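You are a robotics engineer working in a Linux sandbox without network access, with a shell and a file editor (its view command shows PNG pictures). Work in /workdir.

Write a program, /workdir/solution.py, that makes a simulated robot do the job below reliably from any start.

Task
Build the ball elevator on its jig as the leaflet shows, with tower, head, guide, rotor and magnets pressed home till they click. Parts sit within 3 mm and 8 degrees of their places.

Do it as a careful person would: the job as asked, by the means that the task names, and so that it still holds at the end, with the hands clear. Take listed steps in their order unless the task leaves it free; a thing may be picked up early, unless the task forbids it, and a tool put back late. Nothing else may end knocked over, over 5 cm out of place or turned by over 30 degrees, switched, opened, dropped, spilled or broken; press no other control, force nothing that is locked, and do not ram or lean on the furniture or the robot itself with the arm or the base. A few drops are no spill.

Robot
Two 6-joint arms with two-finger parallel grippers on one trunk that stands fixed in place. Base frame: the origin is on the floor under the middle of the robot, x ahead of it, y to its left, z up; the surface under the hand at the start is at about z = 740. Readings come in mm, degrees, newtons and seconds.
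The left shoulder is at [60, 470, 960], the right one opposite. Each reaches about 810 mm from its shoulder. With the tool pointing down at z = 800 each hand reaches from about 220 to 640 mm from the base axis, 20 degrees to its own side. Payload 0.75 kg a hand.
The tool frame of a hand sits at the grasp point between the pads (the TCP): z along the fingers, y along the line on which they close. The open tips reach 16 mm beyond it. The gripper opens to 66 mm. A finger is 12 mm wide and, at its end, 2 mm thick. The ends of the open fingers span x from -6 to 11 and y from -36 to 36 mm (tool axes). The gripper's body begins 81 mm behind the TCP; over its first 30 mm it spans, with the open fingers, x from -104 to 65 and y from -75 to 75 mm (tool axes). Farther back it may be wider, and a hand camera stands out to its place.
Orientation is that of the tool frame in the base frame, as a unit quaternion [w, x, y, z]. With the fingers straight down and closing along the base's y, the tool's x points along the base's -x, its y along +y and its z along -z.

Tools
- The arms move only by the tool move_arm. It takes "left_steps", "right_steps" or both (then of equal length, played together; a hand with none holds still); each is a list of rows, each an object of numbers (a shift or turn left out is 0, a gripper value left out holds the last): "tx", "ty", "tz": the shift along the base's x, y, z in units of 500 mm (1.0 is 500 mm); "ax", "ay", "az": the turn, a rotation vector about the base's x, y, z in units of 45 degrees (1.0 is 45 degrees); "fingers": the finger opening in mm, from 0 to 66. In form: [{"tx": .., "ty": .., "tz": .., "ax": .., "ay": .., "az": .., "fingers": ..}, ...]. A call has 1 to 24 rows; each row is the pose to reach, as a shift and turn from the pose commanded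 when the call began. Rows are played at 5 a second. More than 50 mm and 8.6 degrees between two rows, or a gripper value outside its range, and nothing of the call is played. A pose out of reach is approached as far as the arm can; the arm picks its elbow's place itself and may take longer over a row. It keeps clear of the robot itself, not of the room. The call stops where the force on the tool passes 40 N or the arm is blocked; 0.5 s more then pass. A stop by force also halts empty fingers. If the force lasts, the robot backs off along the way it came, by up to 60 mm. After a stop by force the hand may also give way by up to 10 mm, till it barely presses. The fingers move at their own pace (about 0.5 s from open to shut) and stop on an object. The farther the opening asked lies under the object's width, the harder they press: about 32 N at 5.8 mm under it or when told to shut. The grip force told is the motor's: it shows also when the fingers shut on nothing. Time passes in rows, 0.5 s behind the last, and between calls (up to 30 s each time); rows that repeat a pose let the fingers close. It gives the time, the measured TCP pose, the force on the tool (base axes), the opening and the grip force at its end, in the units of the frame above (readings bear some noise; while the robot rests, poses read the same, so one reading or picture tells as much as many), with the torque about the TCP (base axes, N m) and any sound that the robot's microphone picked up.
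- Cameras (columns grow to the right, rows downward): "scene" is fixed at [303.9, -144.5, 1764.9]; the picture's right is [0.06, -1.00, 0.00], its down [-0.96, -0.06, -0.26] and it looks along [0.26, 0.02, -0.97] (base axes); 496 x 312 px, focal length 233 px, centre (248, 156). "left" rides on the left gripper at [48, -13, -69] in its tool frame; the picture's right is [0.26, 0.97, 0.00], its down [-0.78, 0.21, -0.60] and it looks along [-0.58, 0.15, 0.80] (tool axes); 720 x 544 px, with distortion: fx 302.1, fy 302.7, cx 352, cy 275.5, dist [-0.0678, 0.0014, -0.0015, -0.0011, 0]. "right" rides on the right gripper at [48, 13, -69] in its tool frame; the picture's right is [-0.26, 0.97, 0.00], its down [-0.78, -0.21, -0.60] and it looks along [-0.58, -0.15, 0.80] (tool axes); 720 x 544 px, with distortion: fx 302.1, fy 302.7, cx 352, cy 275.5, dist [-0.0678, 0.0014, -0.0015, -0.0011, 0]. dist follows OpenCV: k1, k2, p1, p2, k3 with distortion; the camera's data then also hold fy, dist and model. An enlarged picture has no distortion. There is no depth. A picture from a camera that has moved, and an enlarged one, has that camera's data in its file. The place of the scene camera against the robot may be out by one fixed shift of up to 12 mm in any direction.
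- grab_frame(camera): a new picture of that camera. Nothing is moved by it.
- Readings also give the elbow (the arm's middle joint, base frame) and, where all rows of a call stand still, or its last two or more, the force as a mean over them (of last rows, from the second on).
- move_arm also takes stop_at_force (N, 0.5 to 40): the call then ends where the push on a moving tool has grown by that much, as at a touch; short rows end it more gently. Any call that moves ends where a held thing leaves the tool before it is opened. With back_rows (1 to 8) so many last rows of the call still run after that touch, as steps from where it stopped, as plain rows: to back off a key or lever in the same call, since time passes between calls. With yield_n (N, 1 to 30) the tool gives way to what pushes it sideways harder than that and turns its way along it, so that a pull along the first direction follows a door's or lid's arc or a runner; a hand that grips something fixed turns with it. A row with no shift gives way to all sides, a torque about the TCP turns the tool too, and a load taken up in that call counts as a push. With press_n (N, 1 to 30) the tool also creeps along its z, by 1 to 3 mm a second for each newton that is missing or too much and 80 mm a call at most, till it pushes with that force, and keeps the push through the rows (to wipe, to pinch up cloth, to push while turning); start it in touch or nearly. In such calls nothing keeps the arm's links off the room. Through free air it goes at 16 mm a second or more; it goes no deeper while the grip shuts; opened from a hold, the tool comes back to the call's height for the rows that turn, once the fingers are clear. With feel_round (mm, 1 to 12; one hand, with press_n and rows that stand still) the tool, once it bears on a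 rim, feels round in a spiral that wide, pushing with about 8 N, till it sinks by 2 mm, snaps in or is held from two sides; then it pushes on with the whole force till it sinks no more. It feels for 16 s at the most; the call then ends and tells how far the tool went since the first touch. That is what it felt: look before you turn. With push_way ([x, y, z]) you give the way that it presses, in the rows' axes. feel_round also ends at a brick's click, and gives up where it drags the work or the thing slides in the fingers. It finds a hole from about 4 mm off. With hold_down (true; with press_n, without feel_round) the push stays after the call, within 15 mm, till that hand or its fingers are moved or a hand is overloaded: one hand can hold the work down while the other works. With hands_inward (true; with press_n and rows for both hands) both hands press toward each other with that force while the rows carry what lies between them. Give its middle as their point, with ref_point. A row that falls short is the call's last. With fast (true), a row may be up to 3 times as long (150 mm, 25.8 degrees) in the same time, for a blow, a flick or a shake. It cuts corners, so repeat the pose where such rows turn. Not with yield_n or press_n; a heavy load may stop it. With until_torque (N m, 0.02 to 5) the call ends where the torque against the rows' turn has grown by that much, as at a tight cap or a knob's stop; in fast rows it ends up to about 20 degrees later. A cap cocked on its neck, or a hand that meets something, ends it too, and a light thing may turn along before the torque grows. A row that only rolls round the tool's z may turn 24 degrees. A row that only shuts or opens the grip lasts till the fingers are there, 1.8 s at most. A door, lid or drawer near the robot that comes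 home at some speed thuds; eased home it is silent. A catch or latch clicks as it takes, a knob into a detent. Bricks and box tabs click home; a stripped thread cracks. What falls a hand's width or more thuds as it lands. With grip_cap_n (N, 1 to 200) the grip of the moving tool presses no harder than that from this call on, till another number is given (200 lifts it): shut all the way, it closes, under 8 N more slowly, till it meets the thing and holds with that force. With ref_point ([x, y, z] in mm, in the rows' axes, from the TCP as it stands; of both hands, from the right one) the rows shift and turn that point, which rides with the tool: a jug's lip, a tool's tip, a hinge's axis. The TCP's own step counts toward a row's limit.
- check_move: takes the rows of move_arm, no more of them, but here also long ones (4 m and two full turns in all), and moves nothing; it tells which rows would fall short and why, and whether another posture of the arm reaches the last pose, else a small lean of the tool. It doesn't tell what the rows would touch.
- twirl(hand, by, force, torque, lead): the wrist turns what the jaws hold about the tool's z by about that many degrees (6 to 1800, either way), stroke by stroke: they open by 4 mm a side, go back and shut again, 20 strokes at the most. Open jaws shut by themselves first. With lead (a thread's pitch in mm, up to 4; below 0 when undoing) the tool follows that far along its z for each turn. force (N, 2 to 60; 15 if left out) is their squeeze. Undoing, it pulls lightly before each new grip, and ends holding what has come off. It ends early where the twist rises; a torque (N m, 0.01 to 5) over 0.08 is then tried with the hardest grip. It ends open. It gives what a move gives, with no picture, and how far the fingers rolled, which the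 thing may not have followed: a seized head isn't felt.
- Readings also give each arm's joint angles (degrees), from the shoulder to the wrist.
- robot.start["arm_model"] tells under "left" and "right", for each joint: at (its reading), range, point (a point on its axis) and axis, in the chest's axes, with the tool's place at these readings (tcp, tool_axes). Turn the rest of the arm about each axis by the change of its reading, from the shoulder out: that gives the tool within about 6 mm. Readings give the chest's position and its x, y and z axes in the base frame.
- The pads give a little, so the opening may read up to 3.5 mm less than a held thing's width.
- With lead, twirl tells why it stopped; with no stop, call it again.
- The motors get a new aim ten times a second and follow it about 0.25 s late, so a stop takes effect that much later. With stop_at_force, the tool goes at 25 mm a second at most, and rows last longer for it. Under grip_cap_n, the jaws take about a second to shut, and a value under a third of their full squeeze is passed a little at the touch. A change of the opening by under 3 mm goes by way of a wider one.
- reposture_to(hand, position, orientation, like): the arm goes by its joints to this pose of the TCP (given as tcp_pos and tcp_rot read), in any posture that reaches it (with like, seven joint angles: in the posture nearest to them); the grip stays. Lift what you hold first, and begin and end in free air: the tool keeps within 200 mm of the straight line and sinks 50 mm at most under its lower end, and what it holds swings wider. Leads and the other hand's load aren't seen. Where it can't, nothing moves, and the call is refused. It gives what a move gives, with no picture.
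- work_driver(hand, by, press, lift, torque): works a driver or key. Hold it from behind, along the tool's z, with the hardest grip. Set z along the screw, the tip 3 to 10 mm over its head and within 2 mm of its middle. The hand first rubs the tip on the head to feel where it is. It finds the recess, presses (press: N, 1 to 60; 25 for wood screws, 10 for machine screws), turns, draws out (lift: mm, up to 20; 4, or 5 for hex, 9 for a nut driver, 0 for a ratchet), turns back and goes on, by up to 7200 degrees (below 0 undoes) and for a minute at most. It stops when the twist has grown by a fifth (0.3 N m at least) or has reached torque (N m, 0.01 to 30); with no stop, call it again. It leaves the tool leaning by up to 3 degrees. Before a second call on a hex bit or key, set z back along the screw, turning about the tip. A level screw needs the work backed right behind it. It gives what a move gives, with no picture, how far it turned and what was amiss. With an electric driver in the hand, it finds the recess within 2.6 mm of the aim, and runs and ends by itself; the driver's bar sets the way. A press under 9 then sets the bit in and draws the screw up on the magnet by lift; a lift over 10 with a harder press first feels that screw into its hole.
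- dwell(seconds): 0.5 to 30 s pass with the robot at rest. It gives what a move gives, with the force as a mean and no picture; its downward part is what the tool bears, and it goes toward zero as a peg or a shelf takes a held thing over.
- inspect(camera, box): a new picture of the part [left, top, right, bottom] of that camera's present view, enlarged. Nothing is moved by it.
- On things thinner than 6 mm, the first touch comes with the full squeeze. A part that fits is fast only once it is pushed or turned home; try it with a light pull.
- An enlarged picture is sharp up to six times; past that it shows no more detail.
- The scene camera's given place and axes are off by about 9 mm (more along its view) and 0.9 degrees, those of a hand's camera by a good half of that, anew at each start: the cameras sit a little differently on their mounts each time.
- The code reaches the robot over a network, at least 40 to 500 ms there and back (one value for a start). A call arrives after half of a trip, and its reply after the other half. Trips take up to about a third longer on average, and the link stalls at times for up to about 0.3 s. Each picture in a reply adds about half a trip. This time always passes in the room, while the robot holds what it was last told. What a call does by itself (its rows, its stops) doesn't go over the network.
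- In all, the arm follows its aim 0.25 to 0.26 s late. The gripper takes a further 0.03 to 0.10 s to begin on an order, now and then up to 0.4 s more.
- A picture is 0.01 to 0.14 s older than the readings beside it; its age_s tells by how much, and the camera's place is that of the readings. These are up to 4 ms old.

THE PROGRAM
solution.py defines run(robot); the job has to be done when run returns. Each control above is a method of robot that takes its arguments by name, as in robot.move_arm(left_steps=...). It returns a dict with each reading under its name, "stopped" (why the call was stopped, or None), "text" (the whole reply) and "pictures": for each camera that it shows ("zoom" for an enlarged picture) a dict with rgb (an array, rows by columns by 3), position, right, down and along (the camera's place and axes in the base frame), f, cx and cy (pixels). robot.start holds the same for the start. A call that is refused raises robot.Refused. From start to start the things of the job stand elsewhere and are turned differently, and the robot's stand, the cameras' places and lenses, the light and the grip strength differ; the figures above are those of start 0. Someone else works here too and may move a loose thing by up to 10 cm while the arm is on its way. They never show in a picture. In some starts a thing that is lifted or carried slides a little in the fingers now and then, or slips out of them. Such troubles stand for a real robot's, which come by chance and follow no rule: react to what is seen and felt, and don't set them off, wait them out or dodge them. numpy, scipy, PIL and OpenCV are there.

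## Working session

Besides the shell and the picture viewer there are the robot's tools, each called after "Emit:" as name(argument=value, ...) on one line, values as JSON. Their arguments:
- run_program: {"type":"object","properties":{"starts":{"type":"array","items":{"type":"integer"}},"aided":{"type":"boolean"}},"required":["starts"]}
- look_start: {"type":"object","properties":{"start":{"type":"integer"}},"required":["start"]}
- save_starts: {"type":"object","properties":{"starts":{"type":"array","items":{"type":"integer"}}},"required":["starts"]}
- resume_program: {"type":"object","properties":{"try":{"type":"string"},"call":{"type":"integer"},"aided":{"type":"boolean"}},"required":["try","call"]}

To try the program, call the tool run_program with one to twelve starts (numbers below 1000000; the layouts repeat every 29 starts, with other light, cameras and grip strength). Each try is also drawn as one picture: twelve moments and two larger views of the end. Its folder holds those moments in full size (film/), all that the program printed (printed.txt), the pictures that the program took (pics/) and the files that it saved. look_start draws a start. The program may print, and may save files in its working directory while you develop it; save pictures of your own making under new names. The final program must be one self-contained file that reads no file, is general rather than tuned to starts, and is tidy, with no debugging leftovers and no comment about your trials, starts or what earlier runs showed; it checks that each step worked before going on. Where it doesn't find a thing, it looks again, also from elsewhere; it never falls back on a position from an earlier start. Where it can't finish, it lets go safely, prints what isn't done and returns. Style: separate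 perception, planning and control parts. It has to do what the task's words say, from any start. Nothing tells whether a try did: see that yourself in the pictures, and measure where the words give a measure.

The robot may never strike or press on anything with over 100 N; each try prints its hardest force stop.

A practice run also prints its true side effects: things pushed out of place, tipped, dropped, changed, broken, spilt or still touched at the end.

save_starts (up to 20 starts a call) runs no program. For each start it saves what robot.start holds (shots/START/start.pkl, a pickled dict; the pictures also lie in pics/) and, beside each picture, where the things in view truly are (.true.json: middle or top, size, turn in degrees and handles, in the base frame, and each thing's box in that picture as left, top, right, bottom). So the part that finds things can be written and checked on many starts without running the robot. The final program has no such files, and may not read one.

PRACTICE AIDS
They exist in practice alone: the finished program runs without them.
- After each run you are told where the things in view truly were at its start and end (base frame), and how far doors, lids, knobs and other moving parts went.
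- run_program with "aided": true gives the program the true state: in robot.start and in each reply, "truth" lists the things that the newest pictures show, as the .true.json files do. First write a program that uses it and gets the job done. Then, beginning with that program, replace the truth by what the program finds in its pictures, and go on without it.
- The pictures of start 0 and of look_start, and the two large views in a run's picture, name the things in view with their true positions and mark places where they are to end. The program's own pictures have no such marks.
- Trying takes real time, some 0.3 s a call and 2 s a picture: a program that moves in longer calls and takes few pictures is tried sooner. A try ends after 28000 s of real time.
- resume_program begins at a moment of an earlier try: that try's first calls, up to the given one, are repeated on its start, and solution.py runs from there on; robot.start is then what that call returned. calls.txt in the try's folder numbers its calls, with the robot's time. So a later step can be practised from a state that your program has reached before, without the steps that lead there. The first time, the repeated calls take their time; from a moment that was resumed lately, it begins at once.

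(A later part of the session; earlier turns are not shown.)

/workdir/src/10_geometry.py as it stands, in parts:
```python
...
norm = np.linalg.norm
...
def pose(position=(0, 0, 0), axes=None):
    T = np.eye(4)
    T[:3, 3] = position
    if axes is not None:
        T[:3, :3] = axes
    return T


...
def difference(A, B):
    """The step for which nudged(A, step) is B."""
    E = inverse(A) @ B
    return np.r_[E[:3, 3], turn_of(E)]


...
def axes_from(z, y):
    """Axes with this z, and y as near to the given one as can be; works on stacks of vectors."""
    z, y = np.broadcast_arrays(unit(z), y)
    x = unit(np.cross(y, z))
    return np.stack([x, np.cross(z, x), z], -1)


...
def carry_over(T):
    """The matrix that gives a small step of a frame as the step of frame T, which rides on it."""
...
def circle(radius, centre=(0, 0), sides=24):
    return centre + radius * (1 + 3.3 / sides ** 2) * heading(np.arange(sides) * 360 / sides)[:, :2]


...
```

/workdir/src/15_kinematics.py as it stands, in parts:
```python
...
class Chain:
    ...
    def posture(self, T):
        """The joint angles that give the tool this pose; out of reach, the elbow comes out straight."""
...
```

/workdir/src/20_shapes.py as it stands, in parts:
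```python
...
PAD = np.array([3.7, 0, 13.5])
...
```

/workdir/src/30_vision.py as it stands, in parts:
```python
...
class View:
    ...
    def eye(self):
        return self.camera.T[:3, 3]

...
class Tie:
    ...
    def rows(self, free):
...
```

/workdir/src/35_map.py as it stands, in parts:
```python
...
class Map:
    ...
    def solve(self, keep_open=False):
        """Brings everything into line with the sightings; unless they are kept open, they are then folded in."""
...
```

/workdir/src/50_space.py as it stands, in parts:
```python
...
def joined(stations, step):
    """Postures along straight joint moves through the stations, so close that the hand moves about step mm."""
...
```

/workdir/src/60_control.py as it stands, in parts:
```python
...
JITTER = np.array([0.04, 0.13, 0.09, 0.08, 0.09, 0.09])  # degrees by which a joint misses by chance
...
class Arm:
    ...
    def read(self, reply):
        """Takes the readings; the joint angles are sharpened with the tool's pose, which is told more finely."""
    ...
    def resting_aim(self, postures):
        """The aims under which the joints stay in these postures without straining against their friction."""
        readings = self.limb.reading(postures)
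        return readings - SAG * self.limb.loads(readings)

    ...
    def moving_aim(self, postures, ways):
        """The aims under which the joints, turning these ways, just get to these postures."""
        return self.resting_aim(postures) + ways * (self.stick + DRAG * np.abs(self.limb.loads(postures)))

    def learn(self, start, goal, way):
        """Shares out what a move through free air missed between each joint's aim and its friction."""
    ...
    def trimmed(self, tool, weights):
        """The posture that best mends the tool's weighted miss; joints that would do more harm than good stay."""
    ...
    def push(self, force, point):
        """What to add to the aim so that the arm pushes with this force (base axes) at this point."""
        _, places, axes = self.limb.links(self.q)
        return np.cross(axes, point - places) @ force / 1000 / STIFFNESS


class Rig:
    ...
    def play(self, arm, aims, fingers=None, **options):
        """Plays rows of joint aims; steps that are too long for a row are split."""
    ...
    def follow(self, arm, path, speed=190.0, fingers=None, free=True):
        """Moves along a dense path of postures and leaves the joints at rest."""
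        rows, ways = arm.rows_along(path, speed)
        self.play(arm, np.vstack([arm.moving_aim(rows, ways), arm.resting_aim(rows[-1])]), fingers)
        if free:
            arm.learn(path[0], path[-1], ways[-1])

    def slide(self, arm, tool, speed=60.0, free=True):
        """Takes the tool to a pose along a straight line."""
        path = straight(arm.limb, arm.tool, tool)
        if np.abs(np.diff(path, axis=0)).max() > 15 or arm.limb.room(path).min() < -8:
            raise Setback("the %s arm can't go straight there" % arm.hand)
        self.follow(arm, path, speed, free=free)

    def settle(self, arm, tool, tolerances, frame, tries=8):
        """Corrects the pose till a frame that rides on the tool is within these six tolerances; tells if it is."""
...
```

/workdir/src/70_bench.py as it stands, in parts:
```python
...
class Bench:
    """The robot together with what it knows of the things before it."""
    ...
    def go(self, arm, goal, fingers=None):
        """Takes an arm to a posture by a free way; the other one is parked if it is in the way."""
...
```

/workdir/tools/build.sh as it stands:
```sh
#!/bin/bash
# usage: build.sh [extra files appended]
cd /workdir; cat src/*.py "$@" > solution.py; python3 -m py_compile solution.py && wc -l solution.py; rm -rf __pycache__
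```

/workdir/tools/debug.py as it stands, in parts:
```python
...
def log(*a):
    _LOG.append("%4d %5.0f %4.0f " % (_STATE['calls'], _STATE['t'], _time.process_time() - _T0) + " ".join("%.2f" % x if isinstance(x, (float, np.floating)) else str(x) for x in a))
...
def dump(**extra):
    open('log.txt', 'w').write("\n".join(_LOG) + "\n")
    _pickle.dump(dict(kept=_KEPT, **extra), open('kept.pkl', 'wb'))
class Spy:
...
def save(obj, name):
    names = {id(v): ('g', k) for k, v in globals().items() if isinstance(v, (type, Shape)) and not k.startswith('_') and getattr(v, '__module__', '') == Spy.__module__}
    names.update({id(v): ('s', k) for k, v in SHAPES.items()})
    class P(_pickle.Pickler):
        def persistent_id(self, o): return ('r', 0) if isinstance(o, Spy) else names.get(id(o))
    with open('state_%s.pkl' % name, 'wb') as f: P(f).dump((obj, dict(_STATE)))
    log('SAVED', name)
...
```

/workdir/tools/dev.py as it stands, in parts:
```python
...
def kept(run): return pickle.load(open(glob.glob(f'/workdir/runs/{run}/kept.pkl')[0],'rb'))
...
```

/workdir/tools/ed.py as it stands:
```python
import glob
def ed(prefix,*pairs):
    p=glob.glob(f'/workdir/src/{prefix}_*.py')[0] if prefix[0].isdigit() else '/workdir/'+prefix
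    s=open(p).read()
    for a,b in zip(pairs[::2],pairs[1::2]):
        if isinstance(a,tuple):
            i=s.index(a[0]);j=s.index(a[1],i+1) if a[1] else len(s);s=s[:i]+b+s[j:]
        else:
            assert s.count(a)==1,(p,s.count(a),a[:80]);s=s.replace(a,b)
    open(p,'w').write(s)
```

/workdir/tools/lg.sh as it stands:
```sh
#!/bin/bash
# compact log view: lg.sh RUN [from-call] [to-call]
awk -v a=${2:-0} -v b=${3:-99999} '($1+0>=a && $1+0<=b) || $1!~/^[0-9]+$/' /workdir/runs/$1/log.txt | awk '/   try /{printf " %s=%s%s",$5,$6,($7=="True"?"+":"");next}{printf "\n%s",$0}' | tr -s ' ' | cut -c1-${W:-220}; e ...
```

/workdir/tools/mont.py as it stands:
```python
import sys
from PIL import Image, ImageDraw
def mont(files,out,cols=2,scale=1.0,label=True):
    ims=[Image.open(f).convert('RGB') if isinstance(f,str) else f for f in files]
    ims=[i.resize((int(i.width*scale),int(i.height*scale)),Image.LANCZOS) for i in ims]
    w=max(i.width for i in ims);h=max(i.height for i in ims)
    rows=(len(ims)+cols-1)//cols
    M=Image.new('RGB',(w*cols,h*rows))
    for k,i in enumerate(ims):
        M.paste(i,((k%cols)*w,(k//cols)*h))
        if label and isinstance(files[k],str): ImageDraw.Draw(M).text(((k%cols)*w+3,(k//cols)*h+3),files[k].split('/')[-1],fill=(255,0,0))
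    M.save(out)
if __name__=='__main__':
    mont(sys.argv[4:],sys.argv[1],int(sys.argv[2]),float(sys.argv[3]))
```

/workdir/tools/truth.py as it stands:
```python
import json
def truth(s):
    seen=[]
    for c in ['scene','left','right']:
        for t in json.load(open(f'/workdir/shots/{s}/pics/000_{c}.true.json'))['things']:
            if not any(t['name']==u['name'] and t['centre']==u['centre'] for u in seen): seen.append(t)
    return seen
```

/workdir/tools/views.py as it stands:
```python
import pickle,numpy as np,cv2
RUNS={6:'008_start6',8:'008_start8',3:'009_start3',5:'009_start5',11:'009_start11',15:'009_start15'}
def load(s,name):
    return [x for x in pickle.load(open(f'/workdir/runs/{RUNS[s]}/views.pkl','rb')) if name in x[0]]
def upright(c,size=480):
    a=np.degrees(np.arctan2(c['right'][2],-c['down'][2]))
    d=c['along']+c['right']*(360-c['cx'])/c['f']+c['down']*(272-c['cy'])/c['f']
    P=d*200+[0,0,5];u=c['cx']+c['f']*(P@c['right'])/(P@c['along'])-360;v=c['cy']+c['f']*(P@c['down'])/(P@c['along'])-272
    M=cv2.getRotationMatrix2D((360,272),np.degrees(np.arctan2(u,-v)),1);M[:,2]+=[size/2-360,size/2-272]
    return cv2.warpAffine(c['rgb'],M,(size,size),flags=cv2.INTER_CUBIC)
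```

```bash
cd /workdir; cat > tmp/e.py <<'E'
import sys;sys.path.insert(0,'tools')
from ed import ed
ed('60','def follow(self, arm, path, speed=190.0, fingers=None, free=True):','def follow(self, arm, path, speed=190.0, fingers=None, free=True, **options):',
'arm.resting_aim(rows[-1])]), fingers)','arm.resting_aim(rows[-1])]), fingers, **options)',
'self.follow(arm, path, speed, free=free)','self.follow(arm, path, speed, free=free, **FINELY)',
'arm.trimmed(tool, weights)], 5), 60)','arm.trimmed(tool, weights)], 5), 60, **FINELY)',
'WIDE_OPEN = 66.0','FINELY = {"yield_n": 30}                                # such calls follow their rows most exactly\nWIDE_OPEN = 66.0',
'            log("      trim", carry_over(frame) @ difference(arm.tool, tool))\n','            log("   try trim", norm(weights @ difference(arm.tool, tool)))\n')
E
python3 tmp/e.py; cat > exp/c4.py <<'E'
def run(robot):
    robot = Spy(robot); b = Bench(robot); rig = b.rig
    try:
        arm = b.rig.arms['right']; rng = np.random.default_rng(0)
        for T in (pose((454,-145,860), axes_from(-Z, Y)), pose((560,-100,860), axes_from((1,0,-1), Y))):
          b.go(arm, arm.limb.posture(T))
          for i in range(14):
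            G = pose(rng.normal(0, 2, 3) + Z * 25 * (i % 6 == 5)) @ T
            rig.slide(arm, G); log('step', difference(arm.tool, G), arm.stick)
            rig.settle(arm, G, (.45, .45, .45, 1, 1, 1), pose(PAD))
    except Exception: log(_tb.format_exc())
    finally: dump()
E
tools/build.sh tools/debug.py exp/c4.py
```

```text
1928 solution.py
```

Emit:
run_program(starts=[14], aided=true)

```text
start 14: the program ran to its end; ended at 247 s after 156 calls; force stops 0; side effects: none; picture: runs/021_start14/film.png
truly, at the start (base frame, mm): elevator jig middle [454.0, -145.0, 747.0], turned 9.0 degrees; elevator foot middle [370.0, -506.0, 747.0], turned 139.0 degrees; motor cover middle [638.0, -401.0, 745.0], turned -30.0 degrees; gear motor middle [487.0, -337.0, 752.0], turned -30.0 degrees; elevator tower middle [571.0, -165.0, 776.0], turned 83.0 degrees; chute head middle [613.0, 144.0, 772.0], turned -62.0 degrees; curved ball guide middle [423.0, 108.0, 753.0], turned 156.0 degrees; three-armed rotor middle [381.0, 220.0, 755.0], turned 118.0 degrees; rod magnet middle [583.0, 270.0, 747.0], turned -37.0 degrees; rod magnet middle [363.0, -58.0, 747.0], turned -8.0 degrees; rod magnet middle [332.0, -68.0, 747.0], turned -82.0 degrees; elevator parts tray middle [435.0, -340.0, 749.0], turned -90.0 degrees; rotor parts tray middle [408.0, 179.0, 746.0], turned -75.0 degrees
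truly, at the end (base frame, mm): elevator jig middle [454.0, -145.0, 747.0], turned 9.0 degrees; elevator foot middle [370.0, -506.0, 747.0], turned 139.0 degrees; motor cover middle [638.0, -401.0, 745.0], turned -30.0 degrees; gear motor middle [487.0, -337.0, 752.0], turned -30.0 degrees; elevator tower middle [571.0, -165.0, 776.0], turned 83.0 degrees; chute head middle [613.0, 144.0, 772.0], turned -62.0 degrees; curved ball guide middle [423.0, 108.0, 753.0], turned 156.0 degrees; three-armed rotor middle [381.0, 220.0, 755.0], turned 118.0 degrees; rod magnet middle [363.0, -58.0, 747.0], turned -8.0 degrees; rod magnet middle [332.0, -68.0, 747.0], turned -82.0 degrees; ball elevator leaflet middle [777.0, -97.0, 873.0], turned -96.0 degrees; elevator parts tray middle [435.0, -340.0, 749.0], turned -90.0 degrees; rotor parts tray middle [408.0, 179.0, 746.0], turned -75.0 degrees
```

```bash
cd /workdir && W=260 tools/lg.sh 021_start14 | sed 's/trim=//g'
```

```text
 2 4 0 step [ 1.07 0.15 -1.23 -0.06 -0.09 -0.12] [0.15 0.38 0.23 0.06 0.05 0.11] 2.74 2.72 1.73 1.17 1.18 1.31 1.49 1.67
 11 18 0 step [-0.22 0.08 -2.16 -0.08 -0.26 0.14] [0.15 0.57 0.27 0.14 0.14 0.12] 2.82 4.24 1.09 2.73 3.79 2.07 1.05 1.29
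 20 32 0 step [ 0.53 0.42 1.77 0.1 0.08 -0.1 ] [0.18 0.6 0.22 0.1 0.13 0.17] 1.13 1.98 1.62 1.71 2.42 2.95 2.12 3.30
 29 46 0 step [ 0.57 0.34 1.68 0.15 0.32 -0.02] [0.19 0.53 0.22 0.15 0.14 0.2 ] 1.32 0.86
 32 50 0 step [ 0.35 -0.3 -1.11 0.1 -0.04 -0.07] [0.19 0.51 0.21 0.16 0.17 0.2 ] 1.43 0.93
 35 56 0 step [ 0.05 -0.99 1.11 0.24 -0.05 0.26] [0.19 0.51 0.21 0.18 0.19 0.17] 3.05 0.76
 38 61 0 step [-0.47 -0.6 0.89 0.06 0.03 -0.09] [0.17 0.52 0.19 0.18 0.2 0.16] 1.40 1.44 1.30 1.07 0.82
 44 70 0 step [-0.13 -1.11 1.34 0.09 -0.06 -0.06] [0.19 0.52 0.16 0.17 0.23 0.17] 1.54 2.06 1.82 1.75 2.02 5.62 2.24 2.57
 53 84 1 step [-0.17 0.51 -1.88 0.03 -0.29 -0.18] [0.21 0.5 0.13 0.16 0.21 0.12] 1.22 1.57 2.19 2.32 3.41 1.95 1.50 1.36
 62 98 1 step [-0.44 -0.78 -0.26 -0.08 0.02 -0.07] [0.2 0.51 0.14 0.16 0.19 0.11] 0.51
 64 101 1 step [-0.26 1.12 -0.03 -0.03 -0.21 0.06] [0.17 0.51 0.14 0.14 0.2 0.1 ] 1.80 1.22 1.57 1.89 1.54 0.96
 71 112 1 step [ 0.92 0.35 0.85 -0.05 0.24 0.01] [0.17 0.51 0.13 0.13 0.19 0.1 ] 1.73 1.37 1.74 2.29 2.10 3.47 3.34 2.38
 80 127 1 step [-0.17 -0.01 -0.01 -0.04 0.06 0.15] [0.17 0.51 0.13 0.16 0.17 0.11]
 81 128 1 step [ 0.23 -1.07 -0.18 0.17 0.02 0.17] [0.17 0.51 0.11 0.15 0.18 0.1 ] 0.57
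 84 134 1 step [ 1.84 0.44 -0.19 -0.14 0.27 -0.38] [0.16 0.5 0.08 0.16 0.16 0.2 ] 3.08 3.22 3.14 2.25 2.54 0.96
 91 145 1 step [ 3.6 -0.38 -0.09 0.13 0.4 -0.34] [0.2 0.51 0.12 0.16 0.17 0.23] 3.79 2.43 2.14 1.34 2.14 2.00 2.15 2.08
 100 159 1 step [-1.08 0.97 -1.58 0.14 -0.25 -0.21] [0.2 0.51 0.14 0.18 0.19 0.26] 1.49 1.68 0.94
 104 166 1 step [-0.61 -1.04 0.32 -0. -0.01 0.19] [0.18 0.52 0.15 0.18 0.17 0.27] 1.43 1.23 1.21 1.21 1.12 1.25 1.50 0.91
 113 180 1 step [-1.02 0.69 -0.84 -0.16 -0.21 0. ] [0.21 0.51 0.15 0.18 0.18 0.29] 1.57 2.41 1.13 0.99
 118 187 1 step [-1.4 0.38 -0.25 -0.23 -0.24 0.04] [0.22 0.52 0.15 0.16 0.2 0.28] 2.05 1.56 1.89 2.11 2.26 1.65 1.42 1.14
 127 202 1 step [ 1.29 0.17 0.52 0.11 0.09 -0.14] [0.23 0.53 0.14 0.18 0.23 0.29] 2.63 1.77 1.18 1.23 1.57 1.24 1.27 1.66
 136 216 1 step [-1.55 -0.15 -0.37 0.01 -0.1 -0.1 ] [0.22 0.52 0.16 0.16 0.24 0.26] 0.82
 138 219 1 step [-0.54 0.25 -0.1 0.11 -0.13 0.12] [0.21 0.53 0.17 0.15 0.24 0.25] 0.43
 140 222 1 step [ 0.47 -1.2 0.35 0.26 0.06 -0.13] [0.21 0.53 0.18 0.16 0.22 0.27] 1.77 2.52 1.05 0.90
 145 230 1 step [ 0.62 0.88 -0.21 -0.05 0.05 -0.06] [0.21 0.53 0.19 0.18 0.22 0.29] 0.54
 147 233 1 step [-2.25 0.4 -0.23 -0.07 -0.23 0.14] [0.2 0.53 0.15 0.18 0.22 0.29] 2.50 0.88
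 150 238 1 step [ 1.45 -1.4 0.59 0.24 0.17 -0.21] [0.19 0.53 0.13 0.17 0.23 0.28] 1.43 1.42 0.66
 154 244 1 step [ 1.13 -0.41 0.16 -0.02 0.23 -0.08] [0.19 0.53 0.15 0.14 0.24 0.26] 1.13 0.69
```

```bash
cd /workdir && cat > exp/c5.py <<'E'
def run(robot):
    robot = Spy(robot); b = Bench(robot); rig = b.rig; rec = []
    try:
        arm = b.rig.arms['right']; rng = np.random.default_rng(0)
        T = pose((454,-145,880), axes_from(-Z, Y)); b.go(arm, arm.limb.posture(T))
        A = arm.aim.copy(); amp = np.array([.45, 1.8, .8, .5, .5, .5])
        for name in ('pulse', 'pulse1', 'noshoulder', 'walk'):
            d = np.zeros(6); v = np.ones(6)
            for i in range(50):
                q0 = arm.reading
                if name == 'walk':
                    v = np.where(np.abs(d) > amp * 1.3, -np.sign(d), v); d = d + v * amp * rng.uniform(.05, .25, 6); rows = [A + d]
                else:
                    d = amp * rng.uniform(.3, 1, 6) ** np.array([1, .4, 1, 1, 1, 1]) * rng.choice([-1, 1], 6)
                    if name == 'noshoulder': d[1] = 0
                    rows = [A + d, A] if name == 'pulse1' else [A + .9 * d, A + .97 * d, A + d, A]
                rig.play(arm, rows, yield_n=30); rec.append((name, q0 - A, d, arm.reading - A))
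    except Exception: log(_tb.format_exc())
    finally: dump(rec=rec)
E
tools/build.sh tools/debug.py exp/c5.py; cat > tmp/t.py <<'E'
exec(open('/workdir/tools/dev.py').read())
rec=kept(sys.argv[1])['rec'];names=list(dict.fromkeys(r[0] for r in rec))
W=280;im=np.full((W*len(names),W*5,3),255,np.uint8)
m=np.mean([r[3] for r in rec],0)
for s,n in enumerate(names):
    for j in range(5):
        sc=W/2/[1,3,1.5,1,1][j];o=np.array([W*j+W/2,W*s+W/2])
        for g in np.arange(-4,4,.5):
            if abs(g*sc)<W/2: cv2.line(im,(W*j,int(o[1]+g*sc)),(W*j+W-8,int(o[1]+g*sc)),(220,220,220));cv2.line(im,(int(o[0]+g*sc),W*s),(int(o[0]+g*sc),W*s+W-8),(220,220,220))
        for r in rec:
            if r[0]==n: p=o+sc*np.array([r[2][j]+m[j]-r[1][j],-(r[3][j]-r[1][j])]);cv2.circle(im,tuple(p.astype(int)),2,(255,0,0),-1)
Image.fromarray(im).save('tmp/a.png')
E
```

```text
1935 solution.py
```

Emit:
run_program(starts=[14], aided=true)

```text
start 14: the program ran to its end; ended at 263 s after 201 calls; force stops 0; side effects: none; picture: runs/022_start14/film.png
truly, at the start (base frame, mm): elevator jig middle [454.0, -145.0, 747.0], turned 9.0 degrees; elevator foot middle [370.0, -506.0, 747.0], turned 139.0 degrees; motor cover middle [638.0, -401.0, 745.0], turned -30.0 degrees; gear motor middle [487.0, -337.0, 752.0], turned -30.0 degrees; elevator tower middle [571.0, -165.0, 776.0], turned 83.0 degrees; chute head middle [613.0, 144.0, 772.0], turned -62.0 degrees; curved ball guide middle [423.0, 108.0, 753.0], turned 156.0 degrees; three-armed rotor middle [381.0, 220.0, 755.0], turned 118.0 degrees; rod magnet middle [583.0, 270.0, 747.0], turned -37.0 degrees; rod magnet middle [363.0, -58.0, 747.0], turned -8.0 degrees; rod magnet middle [332.0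, -68.0, 747.0], turned -82.0 degrees; elevator parts tray middle [435.0, -340.0, 749.0], turned -90.0 degrees; rotor parts tray middle [408.0, 179.0, 746.0], turned -75.0 degrees
truly, at the end (base frame, mm): elevator jig middle [454.0, -145.0, 747.0], turned 9.0 degrees; elevator foot middle [370.0, -506.0, 747.0], turned 139.0 degrees; motor cover middle [638.0, -401.0, 745.0], turned -30.0 degrees; gear motor middle [487.0, -337.0, 752.0], turned -30.0 degrees; elevator tower middle [571.0, -165.0, 776.0], turned 83.0 degrees; chute head middle [613.0, 144.0, 772.0], turned -62.0 degrees; curved ball guide middle [423.0, 108.0, 753.0], turned 156.0 degrees; three-armed rotor middle [381.0, 220.0, 755.0], turned 118.0 degrees; rod magnet middle [363.0, -58.0, 747.0], turned -8.0 degrees; rod magnet middle [332.0, -68.0, 747.0], turned -82.0 degrees; elevator parts tray middle [435.0, -340.0, 749.0], turned -90.0 degrees; ball elevator leaflet middle [777.0, -97.0, 873.0], turned -96.0 degrees; rotor parts tray middle [408.0, 179.0, 746.0], turned -75.0 degrees
```

```bash
cd /workdir && rm tmp/a.png; OMP_NUM_THREADS=1 python3 tmp/t.py 022_start14
```

```text
(no output)
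```

View /workdir/tmp/a.png

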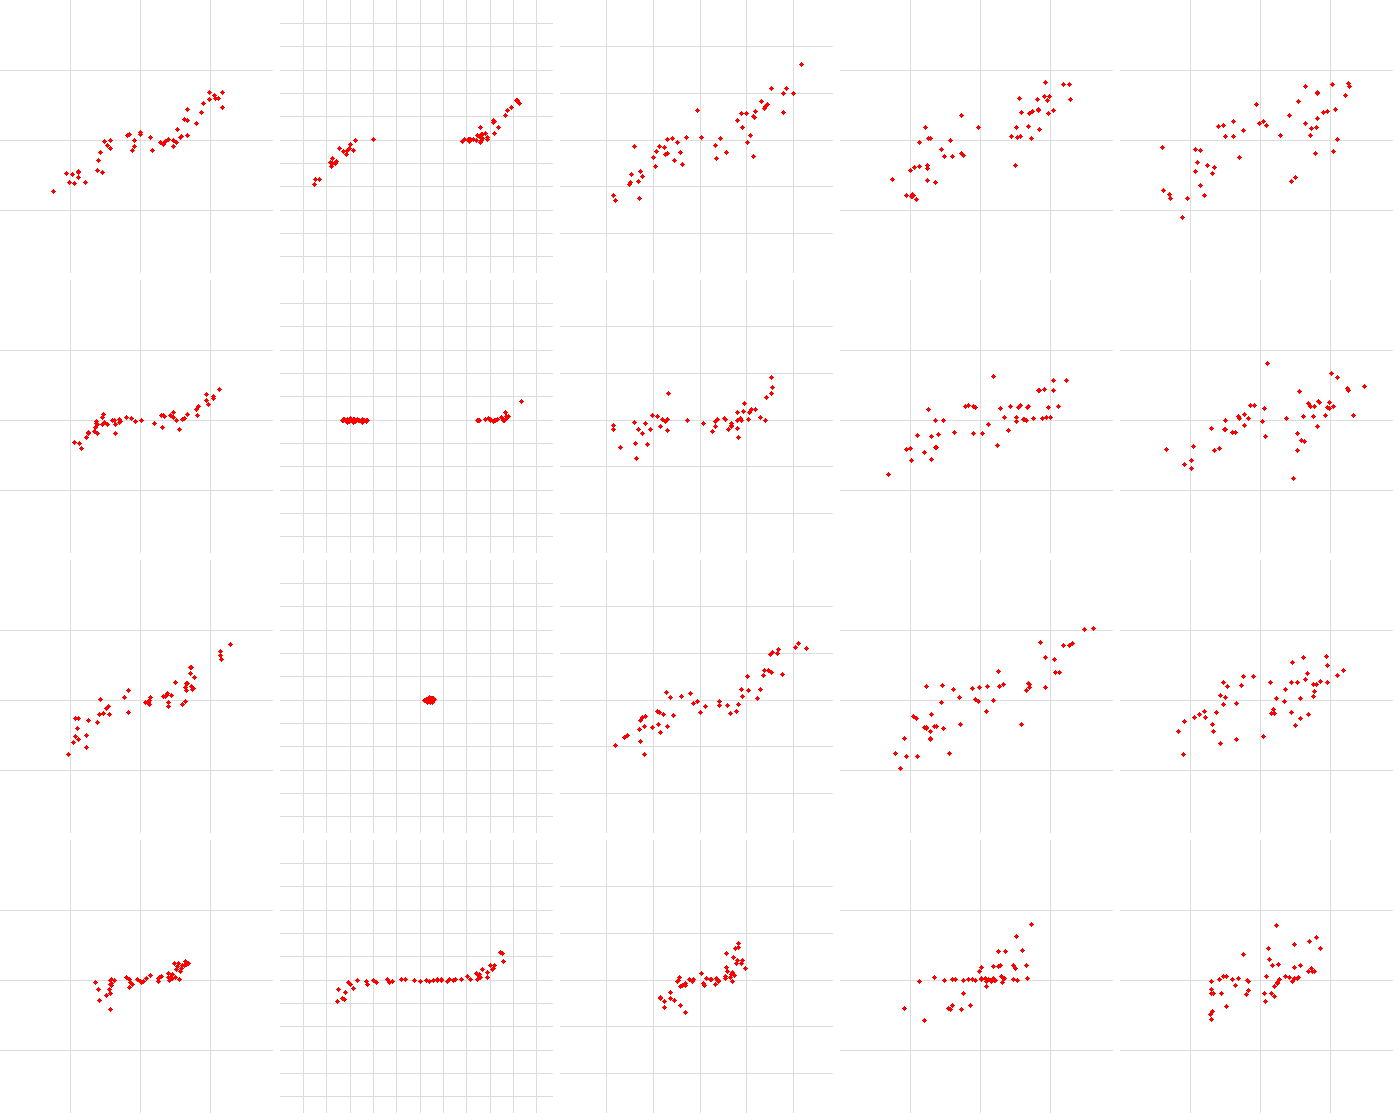

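```bash
cd /workdir && cat > tmp/e.py <<'E'
import sys;sys.path.insert(0,'tools')
from ed import ed
ed('60',
'        self.held, self.in_hand = None, None\n','        self.way, self.held, self.in_hand = np.zeros(6), None, None\n',
('        trials = []\n        for used in','    def push('),
'''        trials = []
        for used in itertools.product((0, 1), repeat=6):
            step = np.linalg.solve((J * used).T @ (J * used) + 1e-3 * np.eye(6), (J * used).T @ miss)
            chance = JITTER * used * (1 - 0.35 * np.sign(step) * self.way)
            trials.append((np.sum((J @ step - miss) ** 2) + np.sum((J * chance) ** 2), step))
        return self.q + min(trials[1:], key=first)[1]

''',
'''        if free:
            arm.learn(path[0], path[-1], ways[-1])
''','''        arm.way = np.zeros(6)
        if free:
            arm.learn(path[0], path[-1], ways[-1])

    def inch(self, arm, tool, weights, free=True):
        """One small step towards a pose. The joints go on leaning against their friction, which keeps steps smooth."""
        start, goal = arm.q, arm.trimmed(tool, weights)
        goal = start + (goal - start) * np.where(arm.way * (goal - start) > 0, 0.9, 0.7)
        arm.way = np.where(np.abs(goal - start) > 0.01, np.sign(goal - start), 0.7 * arm.way)
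        aim = arm.moving_aim(goal, arm.way)
        self.play(arm, [0.15 * arm.aim + 0.85 * aim, aim], **FINELY)
        if free:
            arm.learn(start, goal, arm.way)

    def relax(self, arm):
        """Takes all strain out of the joints."""
        arm.way, aim = np.zeros(6), arm.resting_aim(arm.q)
        self.play(arm, [share * arm.aim + (1 - share) * aim for share in (0.4, 0.1, 0)], **FINELY)
''',
'            self.follow(arm, joined([arm.q, arm.trimmed(tool, weights)], 5), 60, **FINELY)\n','            self.inch(arm, tool, weights)\n')
E
python3 tmp/e.py; cat > exp/c4.py <<'E'
def run(robot):
    robot = Spy(robot); b = Bench(robot); rig = b.rig
    try:
        arm = b.rig.arms['right']; rng = np.random.default_rng(0)
        for T, d in ((pose((454,-145,860), axes_from(-Z, Y)), -Z), (pose((560,-100,860), axes_from((1,0,-1), Y)), X)):
          b.go(arm, arm.limb.posture(T))
          for i in range(8):
            G = pose(rng.normal(0, 2, 3)) @ T
            rig.slide(arm, G); log('step', difference(arm.tool, G), arm.stick)
            rig.settle(arm, G, (.6, .6, .6, 1, 1, 1), pose(PAD))
            A = arm.tool; rig.relax(arm); log('relax', difference(arm.tool, A)[:3])
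            F = pose(PAD, G[:3, :3].T @ axes_from(d, Y)); W = carry_over(F) / np.reshape((.45, .45, 1.5, 1, 1, 1), (6, 1)); out = []
            for k in range(1, 7):
                H = pose(d * 1.2 * k) @ G; rig.inch(arm, H, W); out.append((carry_over(F) @ difference(arm.tool, H))[:3].round(1))
            log('line', *out)
    except Exception: log(_tb.format_exc())
    finally: dump()
E
tools/build.sh tools/debug.py exp/c4.py
```

```text
1950 solution.py
```

Emit:
run_program(starts=[14], aided=true)

```text
start 14: the program ran to its end; ended at 230 s after 189 calls; force stops 0; side effects: none; picture: runs/023_start14/film.png
truly, at the start (base frame, mm): elevator jig middle [454.0, -145.0, 747.0], turned 9.0 degrees; elevator foot middle [370.0, -506.0, 747.0], turned 139.0 degrees; motor cover middle [638.0, -401.0, 745.0], turned -30.0 degrees; gear motor middle [487.0, -337.0, 752.0], turned -30.0 degrees; elevator tower middle [571.0, -165.0, 776.0], turned 83.0 degrees; chute head middle [613.0, 144.0, 772.0], turned -62.0 degrees; curved ball guide middle [423.0, 108.0, 753.0], turned 156.0 degrees; three-armed rotor middle [381.0, 220.0, 755.0], turned 118.0 degrees; rod magnet middle [583.0, 270.0, 747.0], turned -37.0 degrees; rod magnet middle [363.0, -58.0, 747.0], turned -8.0 degrees; rod magnet middle [332.0, -68.0, 747.0], turned -82.0 degrees; elevator parts tray middle [435.0, -340.0, 749.0], turned -90.0 degrees; rotor parts tray middle [408.0, 179.0, 746.0], turned -75.0 degrees
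truly, at the end (base frame, mm): elevator jig middle [454.0, -145.0, 747.0], turned 9.0 degrees; elevator foot middle [370.0, -506.0, 747.0], turned 139.0 degrees; motor cover middle [638.0, -401.0, 745.0], turned -30.0 degrees; gear motor middle [487.0, -337.0, 752.0], turned -30.0 degrees; elevator tower middle [571.0, -165.0, 776.0], turned 83.0 degrees; chute head middle [613.0, 144.0, 772.0], turned -62.0 degrees; curved ball guide middle [423.0, 108.0, 753.0], turned 156.0 degrees; three-armed rotor middle [381.0, 220.0, 755.0], turned 118.0 degrees; rod magnet middle [363.0, -58.0, 747.0], turned -8.0 degrees; rod magnet middle [332.0, -68.0, 747.0], turned -82.0 degrees; ball elevator leaflet middle [777.0, -97.0, 873.0], turned -96.0 degrees; elevator parts tray middle [435.0, -340.0, 749.0], turned -90.0 degrees; rotor parts tray middle [408.0, 179.0, 746.0], turned -75.0 degrees
```

```bash
cd /workdir && W=260 tools/lg.sh 023_start14 | sed 's/trim=//g'
```

```text
 2 4 0 step [ 1.07 0.15 -1.23 -0.06 -0.09 -0.12] [0.15 0.38 0.23 0.06 0.05 0.11] 1.78 2.20 1.50 1.49 1.66 4.17 0.73
 10 13 0 relax [ 0.18 -0.09 0.2 ]
 16 20 0 line [ 0.3 -0.5 0.6] [ 0.8 -0.8 1. ] [-0.9 0.7 -1.9] [-0.8 0.5 -0.7] [ 0.2 -0.5 -0.5] [ 0.1 -0.8 0.5]
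 17 22 0 step [-0.29 0.38 -1.96 -0.18 -0.12 -0.06] [0.16 0.47 0.04 0.07 0.06 0.13] 1.81 1.25 0.94
 21 27 0 relax [-0.24 -0.06 0.25]
 27 34 0 line [0.1 0.3 1.3] [-0.2 0. 0.6] [-0.3 0.1 0.3] [ 0.2 -0.3 0.2] [ 0.7 -0.8 1.1] [ 0.9 -0.9 0.6]
 28 35 0 step [ 0.06 -0.02 0.54 0. -0.02 -0.12] [0.16 0.49 0.07 0.06 0.07 0.14]
 29 36 0 relax [-0.06 -0.04 0.14]
 35 43 0 line [-0.1 -0.3 1.4] [ 0.6 -0.8 0.6] [ 0.5 -0.1 -1. ] [0.3 0.1 0.1] [ 0.2 -0.2 0.9] [ 0.3 -0.5 0.6]
 36 45 0 step [ 0.6 0.24 -0.12 0.07 -0.08 0.04] [0.17 0.51 0.09 0.08 0.06 0.18] 0.87
 38 47 0 relax [-0.08 -0.01 0.09]
 44 54 0 line [0.4 0.1 1.2] [-0.2 -0.3 0.2] [-1.2 0.2 -1.2] [-1. 0.2 0.1] [ 0.3 -0.4 0.8] [ 0.2 -0.3 0.5]
 45 56 0 step [-0.02 -1.43 0.47 -0.05 0.07 0. ] [0.15 0.52 0.12 0.1 0.07 0.17] 1.25 1.33 1.08 0.82
 50 62 0 relax [-0.08 0.08 -0.01]
 56 69 1 line [-0.1 -0.2 1.6] [-0.1 -0.5 1.3] [-0.1 0.5 -0.4] [0.2 0.2 0.5] [-0. 0.9 -0.2] [-1. 1.3 -0.2]
 57 70 1 step [-1.49 0.52 -0.71 -0.17 -0.23 -0.02] [0.15 0.52 0.15 0.13 0.12 0.25] 1.43 1.21 0.99
 61 75 1 relax [ 0.39 -0.2 0. ]
 67 82 1 line [-0.1 0.1 1.6] [ 0.4 -0.6 0.5] [ 0.7 -0.1 -0.9] [ 0.3 -0.3 0.1] [-0.9 0.9 -1.3] [-0.6 0.8 -0.5]
 68 83 1 step [ 0.31 1.14 -0.05 -0.12 -0.06 -0.14] [0.17 0.51 0.15 0.16 0.15 0.21] 1.49 2.09 1.08 1.24 1.25 0.62
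 75 92 1 relax [-0.04 0.03 -0. ]
 81 98 1 line [ 0.2 -0.1 1.1] [ 0.8 -0.8 1.3] [-0.6 0.3 -2. ] [-0.5 0.3 -0.6] [ 0.9 -1.1 1.1] [ 1.1 -1.2 2.1]
 82 100 1 step [-0.56 1.11 -0.62 -0.2 -0.11 0.32] [0.16 0.5 0.16 0.13 0.16 0.2 ] 1.14 0.74
 85 104 1 relax [ 0.1 -0.09 0.19]
 91 110 1 line [ 0.2 -0.1 1.2] [ 0.3 -0.5 1.2] [ 0. -0.3 1. ] [-0.4 -0.2 0.3] [-1. 0.8 -2.4] [-0.6 0.5 -1.2]
 93 115 1 step [ 1.4 -1.12 -0.43 0.45 -0.07 -0.17] [0.11 0.51 0.13 0.15 0.19 0.2 ] 2.39 2.34 2.31 1.93 1.78 1.83 2.22 2.35
 102 126 1 relax [0.13 0.01 0.01]
 108 132 1 line [ 1. -0.9 1.3] [-0. 1.1 0.8] [ 0.8 0.2 -0.1] [ 0.6 -0.1 1.1] [ 1.9 -1.3 0.4] [ 0.5 -1. 1.1]
 109 134 1 step [-1.53 0.73 -1.75 -0.27 0.03 0.04] [0.16 0.54 0.17 0.16 0.23 0.27] 2.00 1.53 1.36 1.61 1.46 1.51 1.40 1.08
 118 145 1 relax [ 0.02 0.06 -0.05]
 124 152 1 line [-0.5 -0.3 0.2] [-0.4 -0.1 1.2] [ 0.5 0.3 -0.3] [0.3 0.1 0.5] [-0.2 0.5 1.3] [-0.5 1.3 2.1]
 125 153 1 step [ 0.67 -0.29 -0.28 0.24 -0.08 -0.22] [0.2 0.54 0.16 0.15 0.24 0.29] 0.88
 127 156 1 relax [-0.06 0.08 0.04]
 133 163 1 line [-0.4 0.1 0.9] [0.2 0.1 0.5] [-0.5 0. 1. ] [0.4 0.1 0.9] [-0.2 0.6 1.5] [ 0.8 -0.1 0.5]
 134 164 1 step [-2.24 0.61 -1.3 -0.07 -0.25 0.29] [0.2 0.53 0.17 0.11 0.24 0.25] 1.32 1.47 0.70
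 138 169 1 relax [0.28 0.15 0.4 ]
 144 176 1 line [-0. 0.3 0.6] [-0. -0.7 -0.4] [0.1 0.2 0.3] [-0.2 0.6 1.1] [ 0.2 -0.2 0.3] [ 0.6 -0.1 1.1]
 145 178 1 step [-1.51 -0.47 -0.07 -0.06 -0.13 -0.06] [0.17 0.54 0.17 0.1 0.2 0.16] 1.28 1.47 1.76 0.81
 150 183 1 relax [0.19 0.04 0.08]
 156 190 1 line [ 0.5 -0.3 1.4] [-0.6 1.1 0.2] [ 0.7 -0.1 0.4] [0. 0.3 0.1] [0. 0.3 1.4] [ 0. -0.2 0.8]
 157 192 1 step [-1.24 0.79 -0.56 -0. 0.07 0.33] [0.17 0.54 0.24 0.06 0.23 0.07] 3.32 2.01 2.29 1.88 1.91 2.13 1.68 1.66
 166 203 2 relax [ 0.51 -0.22 0.19]
 172 209 2 line [ 0.9 -0.1 0.6] [0.7 0.1 1. ] [ 3.1 -1.7 -0.2] [-1.3 0.9 1.5] [-1.1 1. 2.5] [ 1. -0.6 0.6]
 173 211 2 step [-0.04 -0.21 -0.21 0.09 -0.09 -0.17] [0.17 0.54 0.29 0.12 0.24 0.15]
 174 212 2 relax [ 0.29 -0.22 0.12]
 180 219 2 line [ 0.3 -0.3 0.9] [ 1.3 -0.6 -0.5] [ 1.3 -0.6 0.5] [ 0.6 -0.2 0.5] [ 0.6 -0. 1.2] [-0.2 0.5 1.3]
 181 221 2 step [ 0.57 0.19 0.38 0.07 -0.11 -0.12] [0.18 0.53 0.29 0.18 0.22 0.24] 0.97
 183 223 2 relax [ 0. 0.09 -0.01]
 189 230 2 line [ 0.4 -0.2 1.6] [-0.3 0.2 0.9] [-0.1 -0.2 -0.2] [ 0.5 0.8 -0.1] [-0.6 0.4 2. ] [0.1 1. 1.7]
```

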